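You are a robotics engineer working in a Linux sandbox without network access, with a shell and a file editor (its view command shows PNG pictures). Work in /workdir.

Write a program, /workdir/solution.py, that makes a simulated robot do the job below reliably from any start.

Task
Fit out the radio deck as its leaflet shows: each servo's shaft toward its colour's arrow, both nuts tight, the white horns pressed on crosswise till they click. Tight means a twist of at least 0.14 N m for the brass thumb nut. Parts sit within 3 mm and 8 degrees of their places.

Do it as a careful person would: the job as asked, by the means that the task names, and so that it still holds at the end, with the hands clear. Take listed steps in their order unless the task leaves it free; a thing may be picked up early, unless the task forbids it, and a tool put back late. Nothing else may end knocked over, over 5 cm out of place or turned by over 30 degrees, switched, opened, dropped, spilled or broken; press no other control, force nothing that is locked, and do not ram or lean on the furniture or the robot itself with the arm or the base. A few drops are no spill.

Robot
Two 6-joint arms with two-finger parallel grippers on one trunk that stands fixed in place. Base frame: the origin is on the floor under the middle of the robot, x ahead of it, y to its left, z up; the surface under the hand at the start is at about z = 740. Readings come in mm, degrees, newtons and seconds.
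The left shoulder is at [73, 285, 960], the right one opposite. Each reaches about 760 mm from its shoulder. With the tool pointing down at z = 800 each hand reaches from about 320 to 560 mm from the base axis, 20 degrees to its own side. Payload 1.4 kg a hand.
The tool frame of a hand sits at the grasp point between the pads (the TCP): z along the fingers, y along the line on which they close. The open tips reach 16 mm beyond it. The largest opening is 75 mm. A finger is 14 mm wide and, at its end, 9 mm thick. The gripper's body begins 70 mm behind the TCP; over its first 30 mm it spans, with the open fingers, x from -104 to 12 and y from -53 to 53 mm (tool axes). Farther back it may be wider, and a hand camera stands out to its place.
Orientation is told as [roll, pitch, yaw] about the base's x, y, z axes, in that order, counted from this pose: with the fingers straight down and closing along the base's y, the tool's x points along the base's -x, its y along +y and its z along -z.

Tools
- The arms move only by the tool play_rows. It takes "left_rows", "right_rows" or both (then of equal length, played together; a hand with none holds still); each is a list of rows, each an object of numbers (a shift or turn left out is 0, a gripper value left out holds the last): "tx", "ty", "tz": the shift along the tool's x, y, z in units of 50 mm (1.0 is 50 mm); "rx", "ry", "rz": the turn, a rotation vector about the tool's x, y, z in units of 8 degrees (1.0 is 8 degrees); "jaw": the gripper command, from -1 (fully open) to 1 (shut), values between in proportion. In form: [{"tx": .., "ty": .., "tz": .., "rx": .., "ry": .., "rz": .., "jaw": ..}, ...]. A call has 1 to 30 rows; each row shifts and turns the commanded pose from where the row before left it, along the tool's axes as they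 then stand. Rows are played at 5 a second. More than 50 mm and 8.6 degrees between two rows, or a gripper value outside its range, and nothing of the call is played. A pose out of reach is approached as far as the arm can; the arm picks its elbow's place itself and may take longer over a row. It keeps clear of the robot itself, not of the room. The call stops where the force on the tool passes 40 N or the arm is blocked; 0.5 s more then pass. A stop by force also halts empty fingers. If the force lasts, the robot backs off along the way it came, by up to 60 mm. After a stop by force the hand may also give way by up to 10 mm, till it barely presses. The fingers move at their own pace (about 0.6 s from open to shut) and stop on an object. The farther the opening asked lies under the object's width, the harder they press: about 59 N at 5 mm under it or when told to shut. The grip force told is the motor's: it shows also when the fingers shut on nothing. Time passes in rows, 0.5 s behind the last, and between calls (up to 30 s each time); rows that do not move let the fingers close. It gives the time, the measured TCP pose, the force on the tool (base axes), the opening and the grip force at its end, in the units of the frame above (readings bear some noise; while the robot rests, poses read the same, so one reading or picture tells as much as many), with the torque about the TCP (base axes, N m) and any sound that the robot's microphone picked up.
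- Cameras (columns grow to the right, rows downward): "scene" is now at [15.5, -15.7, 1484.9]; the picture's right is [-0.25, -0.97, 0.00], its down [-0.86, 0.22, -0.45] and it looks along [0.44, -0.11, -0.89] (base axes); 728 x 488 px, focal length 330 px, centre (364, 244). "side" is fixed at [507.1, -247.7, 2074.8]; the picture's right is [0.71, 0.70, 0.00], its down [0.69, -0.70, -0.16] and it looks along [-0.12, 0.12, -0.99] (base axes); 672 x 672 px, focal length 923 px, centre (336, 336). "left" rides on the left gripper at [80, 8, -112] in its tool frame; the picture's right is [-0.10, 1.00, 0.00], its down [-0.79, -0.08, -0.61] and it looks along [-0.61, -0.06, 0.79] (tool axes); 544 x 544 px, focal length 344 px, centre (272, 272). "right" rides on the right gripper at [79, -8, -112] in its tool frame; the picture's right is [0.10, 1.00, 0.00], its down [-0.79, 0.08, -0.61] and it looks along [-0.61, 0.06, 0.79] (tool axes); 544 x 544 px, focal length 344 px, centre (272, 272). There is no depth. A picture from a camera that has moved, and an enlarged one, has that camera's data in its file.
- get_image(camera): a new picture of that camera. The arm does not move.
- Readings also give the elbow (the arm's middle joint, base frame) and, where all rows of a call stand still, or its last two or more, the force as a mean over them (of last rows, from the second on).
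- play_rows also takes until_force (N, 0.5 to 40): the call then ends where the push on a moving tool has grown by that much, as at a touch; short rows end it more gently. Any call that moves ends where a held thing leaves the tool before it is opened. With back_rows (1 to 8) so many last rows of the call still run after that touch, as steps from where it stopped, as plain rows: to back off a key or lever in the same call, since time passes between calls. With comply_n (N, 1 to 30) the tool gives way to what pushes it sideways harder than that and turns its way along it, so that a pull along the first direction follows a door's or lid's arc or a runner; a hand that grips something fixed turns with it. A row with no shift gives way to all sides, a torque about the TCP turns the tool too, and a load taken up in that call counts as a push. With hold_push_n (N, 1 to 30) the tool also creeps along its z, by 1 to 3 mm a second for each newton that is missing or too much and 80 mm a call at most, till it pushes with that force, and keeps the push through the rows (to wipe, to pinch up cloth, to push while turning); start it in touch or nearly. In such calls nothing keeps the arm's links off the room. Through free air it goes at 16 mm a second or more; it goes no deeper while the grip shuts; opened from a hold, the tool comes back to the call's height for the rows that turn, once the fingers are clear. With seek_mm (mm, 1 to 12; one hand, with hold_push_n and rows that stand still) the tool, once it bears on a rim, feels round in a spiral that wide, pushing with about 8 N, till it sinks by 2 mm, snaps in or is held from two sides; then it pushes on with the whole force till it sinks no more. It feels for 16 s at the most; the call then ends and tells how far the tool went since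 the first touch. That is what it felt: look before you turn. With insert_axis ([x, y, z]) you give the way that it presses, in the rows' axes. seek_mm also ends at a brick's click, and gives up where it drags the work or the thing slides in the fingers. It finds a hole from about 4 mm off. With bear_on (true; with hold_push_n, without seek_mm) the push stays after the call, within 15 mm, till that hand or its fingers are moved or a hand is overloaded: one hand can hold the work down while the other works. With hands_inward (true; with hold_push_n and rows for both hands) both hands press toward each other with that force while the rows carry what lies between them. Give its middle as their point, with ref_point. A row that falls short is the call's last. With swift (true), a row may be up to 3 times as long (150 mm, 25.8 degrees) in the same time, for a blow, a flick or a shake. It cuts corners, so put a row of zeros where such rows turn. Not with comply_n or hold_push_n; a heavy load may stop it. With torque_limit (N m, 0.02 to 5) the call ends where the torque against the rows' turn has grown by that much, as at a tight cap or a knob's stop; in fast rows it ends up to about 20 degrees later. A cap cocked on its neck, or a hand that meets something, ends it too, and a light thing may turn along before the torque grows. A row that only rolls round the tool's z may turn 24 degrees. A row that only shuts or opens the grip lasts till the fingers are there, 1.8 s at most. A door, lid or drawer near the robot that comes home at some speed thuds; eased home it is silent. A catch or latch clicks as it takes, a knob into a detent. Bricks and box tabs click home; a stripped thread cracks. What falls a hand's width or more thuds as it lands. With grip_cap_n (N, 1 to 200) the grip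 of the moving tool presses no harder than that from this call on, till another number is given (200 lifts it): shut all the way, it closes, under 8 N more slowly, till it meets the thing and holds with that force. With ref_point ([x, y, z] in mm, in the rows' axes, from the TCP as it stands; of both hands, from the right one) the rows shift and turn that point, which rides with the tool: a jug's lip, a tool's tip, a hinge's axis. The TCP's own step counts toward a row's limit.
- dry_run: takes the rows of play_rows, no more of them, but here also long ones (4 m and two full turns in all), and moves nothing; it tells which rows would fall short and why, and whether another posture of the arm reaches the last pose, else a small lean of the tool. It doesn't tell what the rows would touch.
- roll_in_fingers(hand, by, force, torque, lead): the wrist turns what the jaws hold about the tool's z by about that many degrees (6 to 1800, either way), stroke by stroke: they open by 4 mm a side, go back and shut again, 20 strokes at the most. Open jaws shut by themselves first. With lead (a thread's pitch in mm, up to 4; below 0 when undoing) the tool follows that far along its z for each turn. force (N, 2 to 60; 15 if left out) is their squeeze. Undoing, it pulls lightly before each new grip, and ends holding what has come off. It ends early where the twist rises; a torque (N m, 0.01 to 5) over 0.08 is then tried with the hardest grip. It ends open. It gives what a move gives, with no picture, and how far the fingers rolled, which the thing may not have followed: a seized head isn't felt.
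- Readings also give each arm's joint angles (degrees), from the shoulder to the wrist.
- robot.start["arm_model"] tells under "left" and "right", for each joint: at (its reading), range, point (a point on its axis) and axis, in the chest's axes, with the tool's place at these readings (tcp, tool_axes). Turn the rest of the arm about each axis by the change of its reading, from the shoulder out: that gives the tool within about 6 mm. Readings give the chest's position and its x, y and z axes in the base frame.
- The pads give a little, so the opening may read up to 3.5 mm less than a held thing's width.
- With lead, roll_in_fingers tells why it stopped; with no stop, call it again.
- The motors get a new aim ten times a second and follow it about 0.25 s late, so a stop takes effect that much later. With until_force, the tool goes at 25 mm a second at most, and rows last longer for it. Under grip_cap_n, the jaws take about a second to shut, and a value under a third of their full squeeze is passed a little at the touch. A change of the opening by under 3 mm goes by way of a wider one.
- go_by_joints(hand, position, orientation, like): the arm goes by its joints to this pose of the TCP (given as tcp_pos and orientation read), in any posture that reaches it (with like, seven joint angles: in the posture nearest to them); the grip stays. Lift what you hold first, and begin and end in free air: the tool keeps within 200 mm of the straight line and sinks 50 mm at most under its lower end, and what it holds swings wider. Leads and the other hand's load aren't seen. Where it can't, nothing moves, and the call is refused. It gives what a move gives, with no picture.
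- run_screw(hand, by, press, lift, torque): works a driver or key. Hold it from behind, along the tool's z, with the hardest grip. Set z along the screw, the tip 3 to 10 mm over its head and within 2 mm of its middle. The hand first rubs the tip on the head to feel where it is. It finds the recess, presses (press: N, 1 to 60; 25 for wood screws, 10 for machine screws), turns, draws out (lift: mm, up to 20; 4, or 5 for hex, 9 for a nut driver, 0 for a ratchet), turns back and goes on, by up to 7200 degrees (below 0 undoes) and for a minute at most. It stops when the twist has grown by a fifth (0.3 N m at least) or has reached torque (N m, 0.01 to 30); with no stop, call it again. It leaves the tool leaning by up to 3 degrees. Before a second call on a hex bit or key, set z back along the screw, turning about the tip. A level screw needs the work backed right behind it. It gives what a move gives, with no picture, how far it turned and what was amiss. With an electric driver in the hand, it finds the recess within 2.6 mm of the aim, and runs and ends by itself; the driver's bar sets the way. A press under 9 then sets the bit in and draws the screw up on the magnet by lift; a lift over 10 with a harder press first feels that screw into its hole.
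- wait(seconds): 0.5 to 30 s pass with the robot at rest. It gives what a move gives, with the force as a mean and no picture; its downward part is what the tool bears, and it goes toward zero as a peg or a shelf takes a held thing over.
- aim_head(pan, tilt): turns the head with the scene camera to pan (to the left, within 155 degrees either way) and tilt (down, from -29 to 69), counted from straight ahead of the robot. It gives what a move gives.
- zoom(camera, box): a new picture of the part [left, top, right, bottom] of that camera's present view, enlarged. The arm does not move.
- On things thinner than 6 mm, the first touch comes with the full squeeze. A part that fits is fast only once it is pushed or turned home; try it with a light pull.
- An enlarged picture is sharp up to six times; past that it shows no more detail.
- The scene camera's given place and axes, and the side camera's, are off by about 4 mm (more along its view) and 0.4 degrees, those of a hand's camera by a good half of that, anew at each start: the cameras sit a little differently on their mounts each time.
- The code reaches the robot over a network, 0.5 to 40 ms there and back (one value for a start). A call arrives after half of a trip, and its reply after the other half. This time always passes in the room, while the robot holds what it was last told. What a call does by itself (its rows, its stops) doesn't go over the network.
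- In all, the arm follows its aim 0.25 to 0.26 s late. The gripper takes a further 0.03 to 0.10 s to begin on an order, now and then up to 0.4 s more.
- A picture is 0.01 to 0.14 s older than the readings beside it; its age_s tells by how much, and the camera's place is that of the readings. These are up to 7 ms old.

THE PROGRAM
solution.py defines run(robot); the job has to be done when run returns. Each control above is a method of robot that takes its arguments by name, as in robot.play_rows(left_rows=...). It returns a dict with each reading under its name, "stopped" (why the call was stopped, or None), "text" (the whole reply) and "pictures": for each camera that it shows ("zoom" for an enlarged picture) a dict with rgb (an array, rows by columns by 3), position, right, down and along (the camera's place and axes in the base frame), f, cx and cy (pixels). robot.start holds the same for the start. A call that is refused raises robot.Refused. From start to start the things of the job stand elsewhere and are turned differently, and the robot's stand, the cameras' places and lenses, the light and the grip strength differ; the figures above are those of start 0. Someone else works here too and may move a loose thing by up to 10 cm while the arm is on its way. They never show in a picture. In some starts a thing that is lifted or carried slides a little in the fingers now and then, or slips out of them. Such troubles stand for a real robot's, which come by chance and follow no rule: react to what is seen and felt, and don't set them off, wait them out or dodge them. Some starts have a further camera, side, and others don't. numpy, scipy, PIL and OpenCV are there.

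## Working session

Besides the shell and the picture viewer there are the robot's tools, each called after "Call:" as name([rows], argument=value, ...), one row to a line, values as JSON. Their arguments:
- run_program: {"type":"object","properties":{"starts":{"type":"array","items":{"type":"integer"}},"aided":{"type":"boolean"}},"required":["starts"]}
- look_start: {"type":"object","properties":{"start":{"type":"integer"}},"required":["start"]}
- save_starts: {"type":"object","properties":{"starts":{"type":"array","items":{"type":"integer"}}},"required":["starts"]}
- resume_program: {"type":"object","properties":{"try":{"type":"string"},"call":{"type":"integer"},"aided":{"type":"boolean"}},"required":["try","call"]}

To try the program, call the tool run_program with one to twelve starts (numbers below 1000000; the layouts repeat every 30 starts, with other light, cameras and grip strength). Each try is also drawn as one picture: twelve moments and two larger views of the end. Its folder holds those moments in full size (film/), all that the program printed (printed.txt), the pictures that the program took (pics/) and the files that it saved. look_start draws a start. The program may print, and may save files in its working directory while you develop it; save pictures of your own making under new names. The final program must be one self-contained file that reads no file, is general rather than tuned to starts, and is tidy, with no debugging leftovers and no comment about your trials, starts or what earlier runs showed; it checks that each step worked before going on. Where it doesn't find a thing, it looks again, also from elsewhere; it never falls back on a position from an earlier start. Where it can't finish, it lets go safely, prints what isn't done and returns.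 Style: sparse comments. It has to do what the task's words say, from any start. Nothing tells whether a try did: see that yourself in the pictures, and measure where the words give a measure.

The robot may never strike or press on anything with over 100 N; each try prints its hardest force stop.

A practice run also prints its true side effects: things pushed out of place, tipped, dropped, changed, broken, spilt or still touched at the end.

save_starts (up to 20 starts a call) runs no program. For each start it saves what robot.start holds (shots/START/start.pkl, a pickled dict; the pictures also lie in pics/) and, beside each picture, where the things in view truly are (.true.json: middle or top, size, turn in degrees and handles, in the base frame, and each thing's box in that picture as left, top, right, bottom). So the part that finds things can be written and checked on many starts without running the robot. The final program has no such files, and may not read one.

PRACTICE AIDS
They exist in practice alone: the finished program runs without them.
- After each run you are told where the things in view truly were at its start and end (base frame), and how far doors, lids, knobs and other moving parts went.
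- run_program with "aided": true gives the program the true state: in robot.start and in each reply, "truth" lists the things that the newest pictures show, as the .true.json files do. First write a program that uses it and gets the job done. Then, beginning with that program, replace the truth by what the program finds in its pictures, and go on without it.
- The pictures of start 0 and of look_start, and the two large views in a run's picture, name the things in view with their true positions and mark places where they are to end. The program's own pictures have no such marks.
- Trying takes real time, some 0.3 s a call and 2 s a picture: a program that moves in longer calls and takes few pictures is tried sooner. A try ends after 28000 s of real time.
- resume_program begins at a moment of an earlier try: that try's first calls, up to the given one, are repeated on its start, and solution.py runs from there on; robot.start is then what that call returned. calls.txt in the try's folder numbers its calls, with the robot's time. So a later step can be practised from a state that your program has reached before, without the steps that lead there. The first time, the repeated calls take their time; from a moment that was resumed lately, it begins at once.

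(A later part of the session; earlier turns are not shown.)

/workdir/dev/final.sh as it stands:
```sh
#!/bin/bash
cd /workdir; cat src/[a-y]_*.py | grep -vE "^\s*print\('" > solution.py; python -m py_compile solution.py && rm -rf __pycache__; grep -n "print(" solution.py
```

```bash
cd /workdir && dev/final.sh; wc -l solution.py; sed -n 1,430p solution.py
```

```text
1773:            return print(f"The {place.name} has clicked, but was not seen to sit well.")
1912:                print(f"Setback: {trouble}.")
1943:            print("Stopped:", trouble)
1945:    print("Not done: " + ", ".join(undone) if undone else "The radio deck is fitted out.")
1945 solution.py
"""Fits out the radio deck: servos, receiver and battery, strap, thumb nuts, horns."""
import contextlib
import itertools

import cv2
import numpy as np
from scipy.ndimage import maximum_filter1d
from scipy.optimize import least_squares
from scipy.spatial import ConvexHull
from scipy.spatial.transform import Rotation

TABLE = 740.0
X, Y, Z = np.eye(3)
DOWN = np.diag([-1.0, 1.0, -1.0])


# ---------------------------------------------------------------- poses

def frame(p=(0, 0, 0), R=np.eye(3)):
    T = np.eye(4)
    T[:3, :3], T[:3, 3] = R, p
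    return T


def turn(axis, degrees):
    return cv2.Rodrigues(np.radians(degrees) * np.asarray(axis, float))[0]


def flat(x=0.0, y=0.0, z=0.0, yaw=0.0):
    return frame((x, y, z), turn((0, 0, 1), yaw))


def inv(T):
    return frame(-T[:3, :3].T @ T[:3, 3], T[:3, :3].T)


def apply(T, P):
    return np.asarray(P, float) @ T[:3, :3].T + T[:3, 3]


def step(v):
    """The pose for a shift (mm) and a rotation vector (degrees)."""
    return frame(v[:3], turn(v[3:], 1))


def offset(T):
    return np.r_[T[:3, 3], Rotation.from_matrix(T[:3, :3]).as_rotvec(degrees=True)]


def shifted(T, d):
    return frame(T[:3, 3] + d, T[:3, :3])


def raised(T, dz):
    return shifted(T, (0, 0, dz))


def yaw_of(T):
    return np.degrees(np.arctan2(T[1, 0] - T[0, 1], T[0, 0] + T[1, 1]))


def tilt_of(T):
    return np.degrees(np.arccos(np.clip(T[2, 2], -1, 1)))


def norm(v):
    return np.linalg.norm(v, axis=-1)


# ---------------------------------------------------------------- shapes

class Solid:
    """A convex piece. One without a colour only hides others; a mark is flat and hides nothing."""

    def __init__(self, points, colour=None, mark=False):
        self.points = np.asarray(points, float)
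        self.colour, self.mark = colour, mark
        hull = ConvexHull(self.points)
        eq = hull.equations
        self.planes = eq[np.unique(eq.round(4), axis=0, return_index=True)[1]]
        edges = []
        for i, corners in enumerate(hull.simplices):
            for k, j in enumerate(hull.neighbors[i]):
                if j > i and eq[i, :3] @ eq[j, :3] < 0.9999:
                    a, b = self.points[np.delete(corners, k)]
                    edges.append([a, b, eq[i, :3], eq[j, :3]])
        self.edges = np.array(edges)
        self.middle = self.points.mean(0)

    def span(self, origin, rays, margin=0.0):
        """Where the rays enter and leave it, in multiples of their length."""
        n, d = self.planes[:, :3], self.planes[:, 3] - margin
        slope = rays @ n.T
        slope[np.abs(slope) < 1e-9] = 1e-9
        t = -(n @ origin + d) / slope
        return np.where(slope < 0, t, -np.inf).max(1), np.where(slope > 0, t, np.inf).min(1)

    def gap(self, P):
        return (P @ self.planes[:, :3].T + self.planes[:, 3]).max(-1)


def rect(w, h, x=0.0, y=0.0):
    return np.array([[-w, -h], [w, -h], [w, h], [-w, h]]) / 2 + (x, y)


def disc(r, x=0.0, y=0.0, n=20):
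    a = np.arange(n) * 2 * np.pi / n
    return np.c_[x + r * np.cos(a), y + r * np.sin(a)]


def loft(*layers, colour=None, mark=False):
    return Solid(np.vstack([np.c_[outline, np.full(len(outline), z)] for outline, z in layers]), colour, mark)


def prism(outline, z0, z1, colour=None):
    return loft((outline, z0), (outline, z1), colour=colour)


def block(w, h, z0, z1, x=0.0, y=0.0, colour=None):
    return prism(rect(w, h, x, y), z0, z1, colour)


def mark(outline, z, colour):
    return loft((outline, z), (outline, z + 0.04), colour=colour, mark=True)


def mirrored(quarter):
    return np.vstack([np.multiply(quarter, s) for s in ((1, 1), (1, -1), (-1, 1), (-1, -1))])


SLOTS = {"green": (12.0, 1), "yellow": (-30.0, -1), "red": (-72.0, 1)}
BED_X, BED_Y, STUD_Y = 68.0, 19.0, 48.0
DECK_TOP, STUD_TOP = 44.0, 82.0


def deck_shape():
    top = DECK_TOP
    shape = [block(224, 130, 0, 8), block(210, 119.9, top - 4.1, top, colour="wood"),
             mark(rect(40, 17.9, BED_X, -BED_Y), top + 0.2, "blue"), mark(rect(40, 17.9, BED_X, BED_Y), top + 0.2, "grey")]
    for colour, (x, side) in SLOTS.items():
        shape.append(mark(rect(20.85, 40.8, x), top, "black"))
        shape.append(mark([(x - 8.9, 30.1 * side), (x + 8.9, 30.1 * side), (x, 45.9 * side)], top + 0.2, colour))
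    for side in (-1, 1):
        shape.append(prism(disc(2.5, BED_X, side * STUD_Y, 8), top, STUD_TOP))
        for end in (-1, 1):
            x, y = BED_X + 26.1 * end, side * BED_Y
            shape.append(block(2.8, 31, top, top + 5.7, x, y, "black"))
            shape += [block(12.5, 2.8, top, top + 5.7, x - 7.6 * end, y + dy, "black") for dy in (-14.1, 14.1)]
    return shape


def servo_shape(colour):
    shape = [loft((rect(20, 40), 5.7), (rect(20, 40), 35.2), (rect(18, 38), 36.2), colour=colour),
             block(20, 40, 0, 5.7, colour="black"),
             prism(disc(8.25, 0, 10), 36.2, 39.1, "black"),
             loft((disc(2.9, 0, 10, 12), 39.1), (disc(2.9, 0, 10, 12), 43.5), (disc(1.3, 0, 10, 12), 46)),
             mark(rect(17.1, 17.1, 0, -9.3), 36.3, "white"),
             mark(rect(10.2, 5.5, 0, -12.9), 36.4, "black")]
    for end in (-1, 1):
        shape.append(block(18, 7, 24.5, 27, 0, 23.5 * end, colour))
        shape += [mark(disc(2.5, x, 23.9 * end, 10), 27.3, "black") for x in (-5, 5)]
    return shape


def box_shape(colour):
    return [loft((rect(48, 24), 0.8), (rect(48, 24), 22.8), (rect(45.6, 21.6), 24), colour=colour),
            mark(rect(40.1, 18.05), 24.1, "white")]


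def strap_shape():
    return [prism(mirrored([(8, 55), (5, 58)]), 0, 6, "black"), block(15.4, 28, 6, 14, colour="black"),
            *[mark(disc(3.25, 0, y, 12), 6, "any") for y in (-STUD_Y, STUD_Y)]]


def horn_shape():
    return [prism(mirrored([(0.6, 6.1), (16.4, 3.2), (17.6, 2.6), (18, 1.3)]), 5.9, 9.5, "white"),
            prism(disc(5.7), 0, 5.9, "white"), mark(disc(1.85, n=10), 9.5, "black"), mark(disc(3.2, n=12), -0.04, "black"),
            *[mark(disc(0.8, x * end, 0, 6), 9.5, "black") for x in (8.4, 12.04, 15.68) for end in (-1, 1)]]


def nut_shape():
    return [loft(*[(disc(r, n=24), z) for r, z in ((10, 0), (10.8, 0.8), (10.8, 9.3), (10.3, 10.1))], colour="yellow"),
            mark(disc(5.02, n=14), 10.1, "any"), mark(disc(3.4, n=14), -0.04, "any")]


def finger_shape(side):
    """In the tool's frame, with the pad at y = 0."""
    def piece(*layers, colour=None):
        return Solid([(x, y * side, z) for z, x0, x1, y0, y1 in layers for x in (x0, x1) for y in (y0, y1)], colour)
    return [piece((16, -6.2, 4.9, 0.55, 2.5), (15, -6.9, 5.6, 0.15, 2.9), (-60, -71.4, 5, 2.5, 16.8), colour="black"),
            piece((-9, -25, 6, 3, 7), (-52, -60, 6, 4, 26))]


DECK = deck_shape()
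HOLDER = [block(4, 4, 12, 17), block(36, 170, 0, 12, colour="wood")]
FINGERS = {side: finger_shape(side) for side in (-1, 1)}
PALM = [block(108, 130, -200, -53, -46)]


# ---------------------------------------------------------------- pictures

COLOURS = ["grey", "any", "black", "white", "red", "green", "blue", "yellow", "wood"]
# In the shade a white part is no lighter than the table, but still warmer.
ALSO = np.array([COLOURS.index("wood" if colour == "white" else colour) for colour in COLOURS])


def shades(smooth):
    """How much there is of each of COLOURS, in steps that make a clear edge; the first two are always nil."""
    L = np.log(smooth ** 2 / 255 + 8)
    r, g, b = np.moveaxis(L, -1, 0)
    return np.stack([0 * r, 0 * r, -L.max(-1) / 0.25, L.min(-1) / 0.05, (r - g) / 0.3, (g - r) / 0.25, (b - r) / 0.3,
                     (g - b) / 0.3, (r - b) / 0.1], -1)


class View:
    """One picture; pose is the camera's place in the room, screens are (shape, pose in the camera) in front."""

    def __init__(self, picture, pose=None, screens=()):
        self.rgb = picture["rgb"]
        self.f, self.centre = picture["f"], np.array([picture["cx"], picture["cy"]]) - 0.5
        self.size = np.array(self.rgb.shape[1::-1])
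        axes = np.c_[picture["right"], picture["down"], picture["along"]]
        self.told = frame(picture["position"], Rotation.from_matrix(axes).as_matrix())
        self.pose = self.told if pose is None else pose
        self.screens = list(screens)
        self.smooth = cv2.GaussianBlur(np.sqrt(self.rgb.astype(np.float32) * 255), (0, 0), 0.7)

    def pixels(self, P):
        return self.centre + self.f * P[..., :2] / np.maximum(P[..., 2:], 1.0)

    def rays(self, uv):
        uv = np.asarray(uv, float)
        return np.concatenate([(uv - self.centre) / self.f, np.ones(uv.shape[:-1] + (1,))], -1)

    def ground(self, uv, z):
        d = self.rays(uv) @ self.pose[:3, :3].T
        return self.pose[:3, 3] + d * (z - self.pose[2, 3]) / np.minimum(d[..., 2:], -0.05)

    def inside(self, uv, border=2):
        return ((uv >= border) & (uv < self.size - 1 - border)).all(-1)


def hidden(P, shape, T, margin):
    """Which of the camera-frame points P lie behind the shape at pose T."""
    eye, rays = inv(T)[:3, 3], P @ T[:3, :3]
    out = np.zeros(len(P), bool)
    for solid in shape:
        if not solid.mark and len(P):
            near, far = solid.span(eye, rays, margin)
            out |= (near < far) & (near < 0.999) & (far > 0)
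    return out


def outline(view, shape, T, screens, spacing=4.0):
    """Points on the visible contours of a shape, with their inward normals in the picture and their colours."""
    eye = inv(T)[:3, 3]
    A, B, owner = [], [], []
    for k, solid in enumerate(shape):
        if solid.colour:
            a, b, n1, n2 = solid.edges.transpose(1, 0, 2)
            rim = (((eye - a) * n1).sum(1) > 0) != (((eye - a) * n2).sum(1) > 0)
            A.append(a[rim]), B.append(b[rim]), owner.append(np.full(rim.sum(), k))
    A, B, owner = map(np.concatenate, (A, B, owner))
    depth = np.maximum(np.minimum(apply(T, A)[:, 2], apply(T, B)[:, 2]), 80)
    length = norm(np.cross(B - A, A - eye)) / norm(A - eye) * view.f / depth
    count = np.where(length > 1.0, np.ceil(length / spacing), 0).astype(int)
    i = np.repeat(np.arange(len(A)), count)
    t = (np.arange(len(i)) - np.repeat(np.cumsum(count) - count, count) + 0.5) / count[i]
    P, along, owner = A[i] + t[:, None] * (B - A)[i], (B - A)[i], owner[i]
    colours = np.array([COLOURS.index(solid.colour or "grey") for solid in shape])[owner]
    inward = np.cross(along, P - eye)
    inward *= (np.sign((inward * (np.array([solid.middle for solid in shape])[owner] - P)).sum(1)) / norm(inward))[:, None]
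    Q = apply(T, P)
    keep = view.inside(view.pixels(Q), 3) & (Q[:, 2] > 30)
    keep[keep] = ~hidden(Q[keep], shape, T, -0.15)
    for other, pose in screens:
        keep[keep] = ~hidden(Q[keep], other, pose, 0.7)
    for k, solid in enumerate(shape):
        twins = keep & (colours == COLOURS.index(solid.colour or "grey")) & (owner != k)
        if solid.colour and not solid.mark and twins.any():
            twins &= ~np.array([other.mark for other in shape])[owner]
            near, far = solid.span(eye, P[twins] - 0.3 * inward[twins] - eye)
            keep[twins] = near > far
    normal = (inward[keep] @ T[:3, :3].T)[:, :2]
    return P[keep], normal / norm(normal)[:, None], colours[keep]


def edge_candidates(view, uv, normal, colours, reach, keep=4):
    """The best edges across each contour point that have its colour inside: their distances (px) and weights."""
    s = np.arange(-reach - 3, reach + 4, dtype=np.float32)
    line = uv[:, None] + s[:, None] * normal[:, None]
    profile = 0
    for k in (-1.2, 0, 1.2):
        at = (line + k * (normal[:, ::-1] * (1, -1))[:, None]).astype(np.float32)
        profile = profile + cv2.remap(view.smooth, at[..., 0], at[..., 1], cv2.INTER_LINEAR,
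                                      borderMode=cv2.BORDER_REPLICATE) / 3
    g = norm(profile[:, 3:-1] - profile[:, 1:-3])
    left, mid, right = g[:, :-2], g[:, 1:-1], g[:, 2:]
    shade = shades(profile)[np.arange(len(uv)), :, np.stack([colours, ALSO[colours]])]
    fits = np.clip((shade[..., 5:-1] - shade[..., 1:-5]).max(0) + (colours < 2)[:, None], 0, 1)
    where = s[3:-3] + 0.5 * (left - right) / np.minimum(left - 2 * mid + right, -1e-3)
    weight = np.where((mid >= left) & (mid > right) & (mid > 4), fits * mid ** 2 / (mid ** 2 + 15.0 ** 2), 0)
    best = np.argsort(-weight, axis=1)[:, :keep]
    return np.take_along_axis(where, best, 1), np.take_along_axis(weight, best, 1)


def fit_edges(view, shape, T0, sigma, reach, screens=(), start=None, axes=np.eye(3)):
    """Refines a pose in the camera's frame. sigma: how far it may lie from T0, along and about the given axes.

    Gives the pose, the share of its contour that was found, and what the picture tells of it (6 x 6)."""
    basis = np.kron(np.eye(2), axes)
    prior = basis @ np.diag(1 / np.asarray(sigma, float) ** 2) @ basis.T
    T = T0 if start is None else start
    screens = view.screens + list(screens)
    scale = view.f / np.clip(T[2, 3], 120, 2000)
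    grain = np.hypot(0.5, 0.12 * scale)
    reach = max(5 * grain, reach * scale)
    while True:
        P, normal, colours = outline(view, shape, T, screens)
        if len(P) < 8:
            return T, 0.0, np.zeros((6, 6))
        uv0 = view.pixels(apply(T, P))
        where, weight = edge_candidates(view, uv0, normal, colours, int(np.ceil(reach)))
        final = reach <= 5 * grain
        for width in np.geomspace(reach * 0.6, 1.4 * grain if final else reach * 0.25, 5):
            Q = apply(T, P)
            uv = view.pixels(Q)
            d = where - ((uv - uv0) * normal).sum(1)[:, None]
            like = weight * np.exp(-0.5 * (d / width) ** 2)
            like /= like.sum(1, keepdims=True) + 0.15
            w = like.sum(1)
            r = (like * d).sum(1) / (w + 1e-9)
            g = np.c_[normal * view.f, -((uv - view.centre) * normal).sum(1)] / Q[:, 2:] @ T[:3, :3]
            J = np.c_[g, np.radians(np.cross(P, g))]
            w = w * min(1.0, 30 / len(P)) / max(grain, 0.4 * width) ** 2
            H = J.T @ (J * w[:, None])
            T = T @ step(np.linalg.solve(H + prior, J.T @ (w * r) - prior @ offset(inv(T0) @ T)))
        if final:
            found = ((np.abs(d) < 2.5 * grain) & (weight > 0.08)).any(1)
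            grey = colours == 0  # on the grey table it often shows no edge at all
            return T, np.average(np.maximum(found, 0.4 * grey), weights=1 - 0.7 * grey), H
        reach = max(5 * grain, reach * 0.45)


def search(view, shape, T0, shift, spin, axes=np.eye(3), keep=3):
    """Likely poses in the camera's frame: slid along the first two axes, turned about the third through the first solid."""
    radius = max(norm(solid.points).max() for solid in shape)
    cell = max(0.8, radius / 60, shift / 25, T0[2, 3] / view.f)
    k = min(1.0, T0[2, 3] / view.f / cell)
    small = cv2.GaussianBlur(cv2.resize(view.smooth, None, fx=k, fy=k, interpolation=cv2.INTER_AREA), (0, 0), 0.9)
    gy, gx = np.gradient(small, axis=(0, 1))
    tensor = np.stack([gx * gx, 2 * gx * gy, gy * gy]).sum(-1)
    slopes = np.gradient(shades(small), axis=(1, 0))
    slides = 1.3 * cell * np.arange(-int(shift / cell / 1.3), int(shift / cell / 1.3) + 1)
    slides = np.stack(np.meshgrid(slides, slides), -1).reshape(-1, 2) @ axes[:, :2].T
    turns = int(spin * radius / cell / 130 + 0.5)
    tried = []
    for angle in np.linspace(-spin, spin, 2 * turns + 1) if turns else [0]:
        T = T0 @ frame(shape[0].middle, turn(axes[:, 2], angle)) @ frame(-shape[0].middle)
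        P, normal, colours = outline(view, shape, T, [], 2.5 * max(1.0, len(shape) / 6) / k)
        Q = apply(T, P) + (slides @ T0[:3, :3].T)[:, None]
        uv = view.pixels(Q)
        u, v = np.moveaxis(np.clip((uv + 0.5) * k, 0, np.array(small.shape[1::-1]) - 1).astype(int), -1, 0)
        xx, xy, yy = tensor[:, v, u]
        nx, ny = normal.T
        across = xx * nx * nx + xy * nx * ny + yy * ny * ny
        fits = np.clip(6 * np.maximum(*(slopes[0][v, u, c] * nx + slopes[1][v, u, c] * ny for c in (colours, ALSO[colours])))
                       + (colours < 2), 0, 1)
        score = (view.inside(uv) * fits * across ** 2 / ((xx + yy + 3.0 ** 2) * (xx + yy + 1e-6))).sum(1) / (len(P) + 5)
        tried += [(score[i], shifted(T, T0[:3, :3] @ slides[i])) for i in np.argsort(-score)[:12]]
    best = []
    for score, T in sorted(tried, key=lambda way: -way[0]):
        apart = [offset(inv(other) @ T) for _, other in best]
        if all(norm(d[:3]) + np.radians(norm(d[3:])) * radius / 2 > 4 * cell for d in apart):
            best.append((score, T))
        if len(best) == keep or score < 0.75 * best[0][0]:
            break
    return [T for _, T in best]


# ---------------------------------------------------------------- arm geometry

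BASE = {"right": np.array([60.0, -300.0, 960.0]), "left": np.array([60.0, 300.0, 960.0])}
SHOULDER, UPPER, FORE, CRANK, WRIST = 20.0, 264.0, 252.3, 13.76, 73.9
TOOL = np.array([43.8, 0.0, 166.5])
LOWEST = np.array([-148, -88, CRANK + 12, -88, -88, -118])
HIGHEST = np.array([148, 118, 175, 88, 88, 118])


def links(hand, q):
    """Elbow, wrist and tool for joint angles counted as on the right arm, the fifth from its middle."""
    a, b = np.radians([q[1], q[1] + q[2] - CRANK])
    plane = turn((0, 0, 1), q[0])
    elbow = BASE[hand] + plane @ [SHOULDER + UPPER * np.sin(a), 0, UPPER * np.cos(a)]
    W = plane @ turn((0, 1, 0), q[1] + q[2] + q[3] - 180)
    wrist = elbow + plane @ [FORE * np.sin(b), 0, FORE * np.cos(b)] - WRIST * W[:, 2]
    R = W @ turn((1, 0, 0), -q[4]) @ turn((0, 0, 1), -q[5]) @ DOWN
    return elbow, frame(wrist, W), frame(wrist + R @ TOOL, R)


def forward(hand, q):
    return links(hand, q)[2]


def leeway(q):
    """Degrees to the nearest joint stop or to the stretched elbow; below zero out of reach."""
    return min((q - LOWEST).min(), (HIGHEST - q).min())


def joints(hand, T):
    """Joint angles for one pose or a stack of poses."""
    R = T[..., :3, :3]
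    w = T[..., :3, 3] - R @ TOOL - BASE[hand]
    q1 = np.arctan2(w[..., 1], w[..., 0])
    out = np.stack([np.cos(q1), np.sin(q1), 0 * q1], -1)
    side = np.stack([-np.sin(q1), np.cos(q1), 0 * q1], -1)
    z = R[..., 2]
    pitch = np.arctan2(-(z * out).sum(-1), -z[..., 2])
    q5 = -np.arcsin(np.clip((z * side).sum(-1), -1, 1))
    q6 = np.arctan2((R[..., 0] * side).sum(-1), (R[..., 1] * side).sum(-1))
    r = (w * out).sum(-1) - SHOULDER + WRIST * np.sin(pitch)
    h = w[..., 2] + WRIST * np.cos(pitch)
    bend = np.arccos(np.clip((r * r + h * h - UPPER ** 2 - FORE ** 2) / (2 * UPPER * FORE), -1, 1))
    q2 = np.arctan2(r, h) - np.arctan2(FORE * np.sin(bend), UPPER + FORE * np.cos(bend))
    q3 = bend + np.radians(CRANK)
    return np.degrees(np.stack([q1, q2, q3, np.pi + pitch - q2 - q3, q5, q6], -1))


# ---------------------------------------------------------------- one arm
```

```bash
cd /workdir && sed -n 430,880p solution.py
```

```text
class Trouble(Exception):
    """A step did not work."""


class Impasse(Trouble):
    """A step cannot even be begun."""


def bend(q, errors):
    """How far the links lie from their motors' readings: fixed offsets and the sag under their weight."""
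    a, b, c = np.radians([q[1], q[1] + q[2] - CRANK, q[1] + q[2] + q[3]])
    levers = np.cumsum([140 * np.sin(c), FORE * np.sin(b), UPPER * np.sin(a)]) / (100, 250, 400)
    return errors[:6] + np.r_[0, errors[6:10] * np.r_[levers[::-1], np.sin(np.radians(q[4]))], 0]


def between(A, B, mm=35.0, degrees=7.0):
    """Evenly spaced poses from A to B, without A."""
    shift, spin = B[:3, 3] - A[:3, 3], offset(inv(A) @ B)[3:]
    n = int(max(1, np.ceil(norm(shift) / mm), np.ceil(norm(spin) / degrees)))
    return [frame(A[:3, 3] + shift * k / n, A[:3, :3] @ turn(spin, k / n)) for k in range(1, n + 1)]


class Arm:
    """Poses are true ones, as far as they are known; only read and aim are in the motors' terms."""

    def __init__(self, robot, hand):
        self.robot, self.hand = robot, hand
        self.errors = np.zeros(10)
        self.sightings = []
        self.part = self.held = self.grasp = None
        self.parked = self.mounted = self.clicked = False
        self.adrift = True
        self.take(robot.start)
        self.aim = self.read
        self.camera = View(robot.start["pictures"][hand])
        self.mount = inv(self.read) @ self.camera.told

    def take(self, reply):
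        get = lambda name: reply[f"{self.hand}_{name}"]
        R = Rotation.from_euler("xyz", get("orientation"), degrees=True).as_matrix()
        self.read = frame(get("tcp_pos"), R @ DOWN)
        self.q = joints(self.hand, self.read)
        self.time, self.angles, self.width = reply["time_s"], get("joint angles"), get("grip_width")
        self.push, self.twist = get("ft_force")[2], get("wrist_torque")[2]
        lines = reply.get("text", "").split("\n")
        self.stopped = reply.get("stopped") or any("out of reach" in line for line in lines)
        self.clicked |= any(line.startswith("heard") and ("snap" in line or "click" in line) for line in lines)

    @property
    def pose(self):
        return forward(self.hand, self.q + bend(self.q, self.errors))

    @property
    def lead(self):
        """How far the aim lies under the tool: up to 5 mm in free air, then some 0.5 N for each mm."""
        return self.read[2, 3] - self.aim[2, 3]

    def command(self, T):
        true = q = joints(self.hand, T)
        for _ in range(2):
            q = true - bend(q, self.errors)
        return forward(self.hand, np.clip(q, LOWEST + (1, 1, -4, 1, 1, 1), HIGHEST - 1))

    def rows(self, aims, opening):
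        jaw = {} if opening is None else {"jaw": float(np.clip(1 - opening / 37.5, -1, 1))}
        steps = [offset(inv(A) @ B) / (50, 50, 50, 8, 8, 8) for A, B in zip([self.aim] + aims, aims)]
        return {f"{self.hand}_rows": [dict(zip(("tx", "ty", "tz", "rx", "ry", "rz"), v.tolist()), **jaw) for v in steps]}

    def allows(self, path):
        """Whether the robot would go through these poses."""
        return "fall short" not in self.robot.dry_run(**self.rows([self.command(T) for T in path], None))["text"]

    def play(self, aims, opening=None, **options):
        """Plays motor poses; gives whether all of them ran."""
        aims = [T for A, B in zip([self.aim] + aims, aims) for T in between(A, B, 48, 8.4)]
        self.adrift |= len(aims) > 20
        for first in range(0, len(aims), 30):
            self.take(self.robot.play_rows(**self.rows(aims[first:first + 30], opening), **options))
            self.aim = aims[:first + 30][-1]
            if self.stopped:
                self.aim, self.adrift = self.read, True
                return False
        return True

    def sync(self):
        """After a stop or many rows the robot's own aim is not known exactly; this sets it anew."""
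        if self.adrift:
            turned = Rotation.from_matrix(self.aim[:3, :3] @ DOWN).as_euler("xyz", degrees=True)
            with contextlib.suppress(self.robot.Refused):
                self.take(self.robot.go_by_joints(hand=self.hand, position=self.aim[:3, 3].tolist(),
                                                  orientation=turned.tolist(), like=list(self.angles)))
                self.adrift = False

    def follow(self, path, opening=None):
        """Goes through free air and comes to rest."""
        if not self.play([self.command(T) for T in path], opening):
            raise Trouble(f"the {self.hand} arm was stopped on its way")
        for _ in range(4):
            before = self.read
            self.play([self.aim])
            if norm(offset(inv(before) @ self.read)) < 1:
                break
        self.sync()

    def move(self, T, opening=None, mm=35.0, **options):
        return self.play(between(self.aim, self.command(T), mm), opening, **options)

    def nudge(self, T, mm=10.0, **options):
        """Moves the aim by as much as the tool lies from T."""
        goal = self.command(T)
        aim = frame(self.aim[:3, 3] + goal[:3, 3] - self.read[:3, 3], self.aim[:3, :3] @ self.read[:3, :3].T @ goal[:3, :3])
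        return self.play(between(self.aim, aim, mm), **options)

    def grip(self, opening, **options):
        self.play([self.aim], opening, **options)

    def shut_gently(self):
        """Slow fingers do not flick away a part that they meet badly."""
        for _ in range(5):
            before = self.width
            self.grip(0, grip_cap_n=7)
            if before - self.width < 0.5:
                break
        self.grip(0, grip_cap_n=20)

    def settle(self, T, tolerance=0.5, tries=6, axes=np.eye(3)):
        """Works the tool to T against the joints' friction."""
        goal = self.command(T)
        for _ in range(tries):
            miss = goal[:3, 3] - self.read[:3, 3]
            spin = offset(inv(self.read) @ goal)[3:]
            if norm(axes @ miss) < tolerance and norm(spin) < tolerance:
                return True
            self.play([frame(self.aim[:3, 3] + 0.6 * miss, self.aim[:3, :3] @ turn(spin, 0.6))])
        return False

    def creep(self, T, down=1.5, lead=4.5):
        """A small step down that keeps the tool in line with T; lead bounds how hard it pushes."""
        goal, here = self.command(raised(T, self.pose[2, 3] - down - T[2, 3])), self.read[:3, 3]
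        p = self.aim[:3, 3] + np.r_[0.5 * (goal[:2, 3] - here[:2]), -down]
        R = self.aim[:3, :3] @ turn(offset(inv(self.read) @ goal)[3:], 0.5)
        R = self.read[:3, :3] @ turn(np.clip(offset(frame(R=self.read[:3, :3].T @ R))[3:], -1.5, 1.5), 1)
        self.play([frame(np.clip(p, here - (5, 5, lead), here + 5), R)])

    def lower(self, T, lead=10.0):
        """Creeps down to T, or till the tool rests on something; gives the height that is left."""
        for _ in range(25):
            height = self.pose[2, 3] - T[2, 3]
            if height < 0.7:
                break
            if self.lead > lead - 0.3:
                self.relax()
                break
            self.creep(T, np.clip(height + max(0, 2 - self.lead), 1.2, 3), lead)
        return self.pose[2, 3] - T[2, 3]

    def check_hold(self):
        if self.width < self.grasp.width - 6:
            raise Trouble(f"the {self.part.kind.name} has slipped out of the fingers")

    def relax(self):
        self.play([raised(self.read, -1)])

    def screens(self):
        tool = inv(self.mount)
        return [(FINGERS[side], tool @ flat(0, side * self.width / 2)) for side in (-1, 1)] + [(PALM, tool)]

    def look(self, points=None, least=150):
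        """A picture from the hand, enlarged around the given points."""
        camera = self.pose @ self.mount
        if points is None:
            picture = self.robot.get_image(camera=self.hand)["pictures"][self.hand]
        else:
            whole = self.camera
            uv = np.clip(whole.pixels(apply(inv(camera), points)), 0, whole.size)
            half = np.clip(np.ptp(uv, axis=0).max() + 30, least, whole.size.min()) / 2
            middle = np.clip((uv.min(0) + uv.max(0)) / 2, half, whole.size - half)
            box = np.r_[np.ceil(middle - half), np.floor(middle + half)]
            picture = self.robot.zoom(camera=self.hand, box=box.tolist())["pictures"]["zoom"]
        return View(picture, camera, self.screens())

    def find_mount(self):
        """Places the camera on the hand by where it sees the open fingertips."""
        shape = [Solid(solid.points + (0, side * 37.5, 0), solid.colour)
                 for side in (-1, 1) for solid in FINGERS[side]] + PALM
        view = self.look(apply(self.pose, [(0, -46, 16), (0, 46, 16), (-30, 0, -15)]))
        view.screens = []
        T, found, _ = fit_edges(view, shape, inv(self.mount), (2, 2, 2.5, 0.15, 0.15, 0.15), 5)
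        if found > 0.75:
            self.mount = inv(T)
        return found > 0.75


def calibrate(arm, deck, deck_too):
    """Fits the arm's errors, and if asked the deck's place, to its sightings of the deck and of the horn holder.

    Of the holder only this is known: it stands on the table, square to the robot."""
    spread = np.array([1, 1.5, 1.5, 1.5, 2.5, 2.5, 0.7, 0.7, 1, 0.7])
    noise = {True: np.diag([0.7, 0.7, 0.5, 0.15, 0.15, 0.15]) ** 2, False: np.diag([300, 300, 1, 0.5, 1, 0.15]) ** 2}
    weights = [np.linalg.cholesky(np.linalg.inv(np.linalg.inv(H + 1e-4 * np.eye(6)) + noise[holder is None])).T
               for _, _, H, holder in arm.sightings]

    def place(x):
        return flat(x[0], x[1], TABLE, x[2]) if deck_too else deck

    def misfit(x):
        return np.concatenate([x[3:] / spread] + [
            W @ offset(inv(forward(arm.hand, q + bend(q, x[3:])) @ arm.mount @ T) @ (place(x) if holder is None else holder))
            for (q, T, _, holder), W in zip(arm.sightings, weights)])

    x = np.r_[deck[:2, 3], yaw_of(deck), arm.errors]
    for loss in ("linear", "soft_l1"):
        x = least_squares(misfit, x, loss=loss, f_scale=2.0, max_nfev=10).x
    arm.errors = x[3:]
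    return place(x)


# ---------------------------------------------------------------- keeping clear

def wire(solid, spacing=5.0):
    return np.vstack([np.linspace(a, b, int(norm(b - a) / spacing) + 2) for a, b, _, _ in solid.edges])


FINGER = Solid([(x, y, z) for z, back, thick in ((16, -7, 4), (-54, -74, 27), (-87, -97, 27))
                for x in (back, 6.5) for y in (0, thick)])
HAND = [block(107, 84, -92, -54, -45.5), block(30, 30, -128, -96, 82)]
FINGER_WIRE, HAND_WIRE = wire(FINGER, 6), np.vstack([wire(solid, 25) for solid in HAND])
WRIST_WIRE = np.array([(x, y, z) for x in (30, 92) for y, z in disc(34, n=10)])


def arm_points(hand, q):
    """Points and radii that cover the arm behind its fingers."""
    elbow, wrist, tool = links(hand, q)
    balls = np.vstack([apply(tool, [(-TOOL[0], 0, z) for z in (-110, -140, -170)]),
                       np.linspace(apply(wrist, (0, 0, WRIST)), elbow, 6)])
    points = np.vstack([apply(tool, HAND_WIRE), apply(wrist, WRIST_WIRE)])
    return np.vstack([balls, points]), np.r_[[31] * 3, [40] * 6, np.zeros(len(points))]


class Obstacles:
    def __init__(self, walls, things):
        """Both are lists of (solid, pose); only things are small enough to poke into the hand."""
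        planes = [np.c_[n := solid.planes[:, :3] @ T[:3, :3].T, solid.planes[:, 3] - n @ T[:3, 3]]
                  for solid, T in walls + things]
        self.planes = np.vstack(planes)
        self.firsts = np.cumsum([0] + [len(p) for p in planes[:-1]])
        self.points = np.vstack([apply(T, wire(solid)) for solid, T in things] + [np.zeros((1, 3))])

    def gap(self, P):
        return np.maximum.reduceat(P @ self.planes[:, :3].T + self.planes[:, 3], self.firsts, axis=1).min(1)

    def near(self, T):
        return apply(inv(T), self.points[norm(self.points - T[:3, 3]) < 170])

    def finger_gap(self, T, opening):
        finger, near = FINGER_WIRE + (0, opening / 2, 0), self.near(T)
        near[:, 1] = np.abs(near[:, 1]) - opening / 2
        return np.r_[self.gap(apply(T, np.vstack([finger, finger * (1, -1, 1)]))), FINGER.gap(near)].min()

    def arm_gap(self, hand, T):
        (P, radii), near = arm_points(hand, joints(hand, T)), self.near(T)
        return np.concatenate([self.gap(P) - radii, *(solid.gap(near) for solid in HAND)]).min()


STAND = [block(334, 894, 768, 857), *[prism(disc(64, *base[:2], 12), 850, 1010) for base in BASE.values()]]
BODY = Obstacles([(solid, frame()) for solid in STAND], [])

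# The workplace, counted from the horn holder's foot.
SURFACE = block(4000, 4000, -100, 0)
WALLS = [block(4000, 500, -100, 2000, y=-345 - 250),
         Solid([(x, y, z) for x, z in ((40, 0), (230, 270), (600, 270), (600, 0)) for y in (-900, 900)]),
         block(500, 4000, -100, 2000, x=230 + 250)]
FITTINGS = [block(36, 170, 0, 12), *[block(4, 4, 12, 17.5, y=y) for y in (-60, 0, 60)],
            block(100, 100, 0, 12, -190, 340), block(64, 64, 0, 100, -190, 340), block(24, 190, 95, 112, -190, 350),
            block(38, 38, 100, 154, -190, 340), block(50, 210, 0, 40, -25, 330)]
WORK_AREA = np.array([[-345, -350], [33, 280]])

DECK_BULK = [block(224, 130, 0, 9), block(210, 120, 9, DECK_TOP),
             *[block(5, 5, DECK_TOP, STUD_TOP, BED_X, y) for y in (-STUD_Y, STUD_Y)],
             *[block(55, 31, DECK_TOP, DECK_TOP + 6, BED_X, y) for y in (-BED_Y, BED_Y)]]


# ---------------------------------------------------------------- parts and how to hold them

LEANS = (-38, *range(-35, 55, 5))


class Grasp:
    """The hand's poses in the part's frame: entry before the fingers shut, tool once the part lies flat between them.

    The fingers reach down to tip and bear at the height pinch. Only a plain grasp is exact enough to fit a part with."""

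    def __init__(self, base, width, tip, pinch, cost=0.0, lean=0, roll=0, along=0, skew=0):
        sin = lambda degrees: np.sin(np.radians(abs(degrees)))
        self.width, self.span, self.lean = width, width * (1 + 2.2 * sin(skew) + sin(roll) / 4), lean
        self.plain, self.grazing = not (roll or along or skew), tip < 1
        self.cost = cost + min((lean / 12) ** 2, abs(lean) / 6) + abs(roll) / 3 + abs(along) / 6 + abs(skew) / 15
        self.cost += 40 * (abs(roll) > 30 or abs(skew) > 30)  # such a pinch tends to drive the part away
        self.cost += abs(roll) / 2 * (pinch < 8) + 6 * (self.grazing and lean <= -30)
        R, lift = turn(Y, -lean) @ DOWN, max(0, (width / 2 + 6) * sin(roll) - (tip - 2)) * (roll != 0)
        pinch -= lift + width / 2 * sin(roll)  # as the higher finger meets the part
        tips = np.outer(np.arange(-15, 15, 0.25), X) + (0, 0, tip + 6.5 * sin(lean))
        x, _, z = ((pinch * Z - tips) @ R).T
        on_pad = np.minimum.reduce([-z, 5.5 - x, 0.72 * (x + 6.5 - z), 4 + 0 * z])
        tips = tips[np.argmax(on_pad - 0.05 * abs(x))] + along * X
        self.tool = base @ frame(tips - 16 * R[:, 2], R)
        self.entry = base @ flat(yaw=skew) @ frame(tips + lift * Z, turn(X, roll) @ R) @ flat(z=-16)
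        self.sound = tip < pinch


def grasps(yaws, width, tip, pinch, cost=0.0, alongs=(0,), deep=None, skews=()):
    """All ways to take an upright part by one pair of sides; slanted ones take it lower down, at deep."""
    found = [Grasp(flat(yaw=yaw), width, deep if roll and deep else tip, pinch, cost, lean, roll, along)
             for yaw in yaws for lean in LEANS for roll in (0, -8, 8, -16, 16, -25, 25, -35, 35)
             for along in alongs if not roll or lean % 10 == 0]
    found += [Grasp(flat(yaw=yaw), width, tip, pinch, cost, lean, 0, along, skew)
              for yaw in yaws for lean in LEANS for skew in skews for along in (0, -5, 5)]
    return [grasp for grasp in found if grasp.sound]


class Kind:
    """patch: the colour by which it is first noticed, that patch's size, and how far it may lie from the middle.

    rests: turns (axis, degrees) that lay it on another side. pinches: (axis, height, width) to take it by from there."""

    def __init__(self, name, shape, bulk, ways, period, patch, rests, pinches, count=1):
        self.name, self.shape, self.bulk, self.period = name, shape, bulk, period
        self.patch, self.pinches, self.count = patch, pinches, count
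        self.rests = [np.eye(3)] + [turn(*rest) for rest in rests]
        self.ups = np.array([R[2] @ turn(Z, yaw) for R in self.rests for yaw in range(0, 360, period)])
        self.grasps = sorted(ways, key=lambda grasp: grasp.cost)
        self.corners = np.vstack([solid.points for solid in bulk])
        self.wire = np.vstack([wire(solid, 3) for solid in bulk])
        self.radius = norm(self.corners[:, :2]).max()

    def clumsiness(self, grasp):
        """How much harder it is to fit from this hold: a slanted camera places a part less well, a small one above all."""
        return (max(0, abs(grasp.lean) - 10) / (5 if self.radius < 20 else 14)) ** 2 + 5 * (grasp.width < 14)

    def foot(self, T):
        return apply(T, self.corners)[:, 2].min()

    def height(self, T):
        return np.ptp(apply(T, self.corners)[:, 2])

    def laid(self, R, P):
        """Its pose when turned by R and resting over the point P."""
        T = frame(P - R @ self.shape[0].middle, R)
        return raised(T, P[2] - self.foot(T))

    def upside(self, R):
        """The direction, in the part's frame, that ends uppermost when it is let go turned by R."""
        return self.ups[np.argmax(self.ups @ R[2])]

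    def settled(self, R):
        return Rotation.align_vectors([Z], [R @ self.upside(R)])[0].as_matrix() @ R

    def teeter(self, R):
        """How it stands when let go turned by R: 0 if flat on a side, 1 if balanced on an edge of that side."""
        up, corners = self.upside(R), self.corners - self.bulk[0].middle
        heights, aside = corners @ up, up * (up @ R[2]) - R[2]
        support = (corners[heights < heights.min() + 0.7] @ aside).max() / (norm(aside) + 1e-6)
        return np.arctan2(norm(aside), up @ R[2]) / np.arctan2(max(support, 1), -heights.min())

    def levelled(self, T):
        """Takes out a slight tilt from the nearest way to rest."""
        R = T[:3, :3]
        return frame(T[:3, 3], self.settled(R)) if R[2] @ self.upside(R) > 0.994 else T

    def lying_grasps(self, pose):
        ways, itself = [], Obstacles([], [(solid, pose) for solid in self.shape if not solid.mark])
        for axis, z, width in self.pinches:
            y, middle = pose[:3, :3] @ axis, apply(pose, (0, 0, z))
            droop = width / 2 * abs(y[2]) * (abs(y[2]) <= 0.35)
            y[2] *= abs(y[2]) > 0.35
            x, height = np.cross(y, Z), middle[2] - self.foot(pose)
            if abs(y[2]) < 0.6 and height > 3:
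                R = np.array([x, y, np.cross(x, y)])
                base = inv(pose) @ frame(middle, R.T / norm(R)) @ flat(z=-height)
                ways += [Grasp(base @ flat(yaw=yaw), width, max(0, height - droop - depth), height - droop, cost, lean)
                         for yaw in (0, 180) for lean in LEANS for cost, depth in ((0, 7), (3, 2.7))]
        room = lambda grasp, sink: itself.finger_gap(raised(pose @ grasp.entry, -sink), grasp.width + 6)
        ways = sorted((grasp for grasp in ways if room(grasp, 0) > -0.5), key=lambda grasp: grasp.cost)
        for grasp in ways:
            grasp.grazing |= room(grasp, 1.5) < 0
        return ways


LENGTHWAYS, CROSSWAYS = (0, 180), (90, -90)
SERVO_GRASPS = grasps(CROSSWAYS, 20, 27, 33, alongs=(0, -10, 10), deep=20) + grasps(LENGTHWAYS, 40, 28.5, 33, 1.5)
SERVOS = {colour: Kind(colour + " servo", servo_shape(colour),
                       [block(20, 40, 0, 36.5), block(18, 54, 24, 27.5), block(12, 12, 36, 46, y=10)],
                       SERVO_GRASPS, 360, (colour, 40, 22),
                       [(Y, 90), (Y, -90), (X, 74), (X, -74)], [(X, 20, 20), (Y, 25.8, 54)]) for colour in SLOTS}
BOX_GRASPS = grasps(LENGTHWAYS, 24, 11, 20, alongs=(0, -14, 14)) + grasps(CROSSWAYS, 48, 11, 20, 0.5)
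RECEIVER, BATTERY = (Kind(name, box_shape(colour), [block(48, 24, 0, 24)], BOX_GRASPS, 180, patch,
                          [(X, 90), (Y, 90), (X, 180)], [(X, 12, 48), (Y, 12, 24), (Z, 12, 24)])
                     for name, colour, patch in (("receiver", "grey", ("white", 28, 16)), ("battery", "blue", ("blue", 44, 24))))
STRAP = Kind("strap", strap_shape(), [block(16, 116, 0, 6), block(16, 28, 6, 14)],
             grasps(CROSSWAYS, 16, 2.5, 10, alongs=(0, -9, 9)) + grasps(LENGTHWAYS, 28, 7.5, 12, 2), 180, ("black", 45, 50),
             [(Y, 90)], [(X, 7, 16), (Y, 14, 28), (Z, 7, 14)])
NUT = Kind("nut", nut_shape(), [prism(disc(11, n=8), 0, 10)], grasps(range(0, 360, 15), 21.4, 2, 7, alongs=(0, -4, 4)),
           15, ("yellow", 22, 10), [(X, 90), (X, 180)], [(turn(Z, yaw) @ X, 5, 21.4) for yaw in range(0, 180, 20)], 2)
HORN = Kind("horn", horn_shape(), [prism(mirrored([(1, 6.1), (18, 3.2)]), 0, 9.5)],
            grasps(CROSSWAYS, 36, 2, 7.7) + grasps(LENGTHWAYS, 12.2, 2, 7, 2.5, skews=(-54, -36, -18, 18, 36, 54))
            + grasps(LENGTHWAYS, 10.5, 2, 7, 25, alongs=(-8, 8)),
            180, ("white", 18, 12), [(X, 90), (X, 180)], [(X, 7.7, 36), (Y, 6, 12.2), (X, 2.9, 11.4)], 3)
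KINDS = [*SERVOS.values(), BATTERY, RECEIVER, STRAP, NUT, HORN]


class Part:
    def __init__(self, kind, pose):
        self.kind, self.pose, self.fitted = kind, pose, False

    @property
    def upright(self):
        return tilt_of(self.pose) < 7

    @property
    def middle(self):
        return apply(self.pose, self.kind.shape[0].middle)

    @property
    def grasps(self):
        return self.kind.grasps if self.upright else self.kind.lying_grasps(self.pose)


class Place:
    """pose: in the deck's frame. A part meets the rim that high above it, and is surely in that deep under the rim."""

    def __init__(self, name, kind, pose, rim, deep):
        self.name, self.kind, self.pose, self.rim, self.deep = name, kind, pose, rim, deep
        self.part, self.done, self.height = None, False, rim - 3


def places():
    """In the leaflet's order."""
    return [*(Place(f"{colour} servo", SERVOS[colour], flat(x, 0, DECK_TOP - 25.3, 90 - 90 * side), 25.3, 3.5)
              for colour, (x, side) in SLOTS.items()),
            Place("receiver", RECEIVER, flat(BED_X, BED_Y, DECK_TOP), 6, 3.5),
            Place("battery", BATTERY, flat(BED_X, -BED_Y, DECK_TOP), 6, 3.5),
            Place("strap", STRAP, flat(BED_X, 0, DECK_TOP + 24), 14, 3.5),
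            *(Place(f"nut by the {name}", NUT, flat(BED_X, side * STUD_Y, DECK_TOP + 30), 8, 2.4)
              for name, side in (("receiver", 1), ("battery", -1))),
            *(Place(f"horn on the {colour} servo", HORN, flat(x, 10 * side, DECK_TOP + 13.8), 7, 2.5)
              for colour, (x, side) in SLOTS.items())]


# ---------------------------------------------------------------- planning and moving about
```

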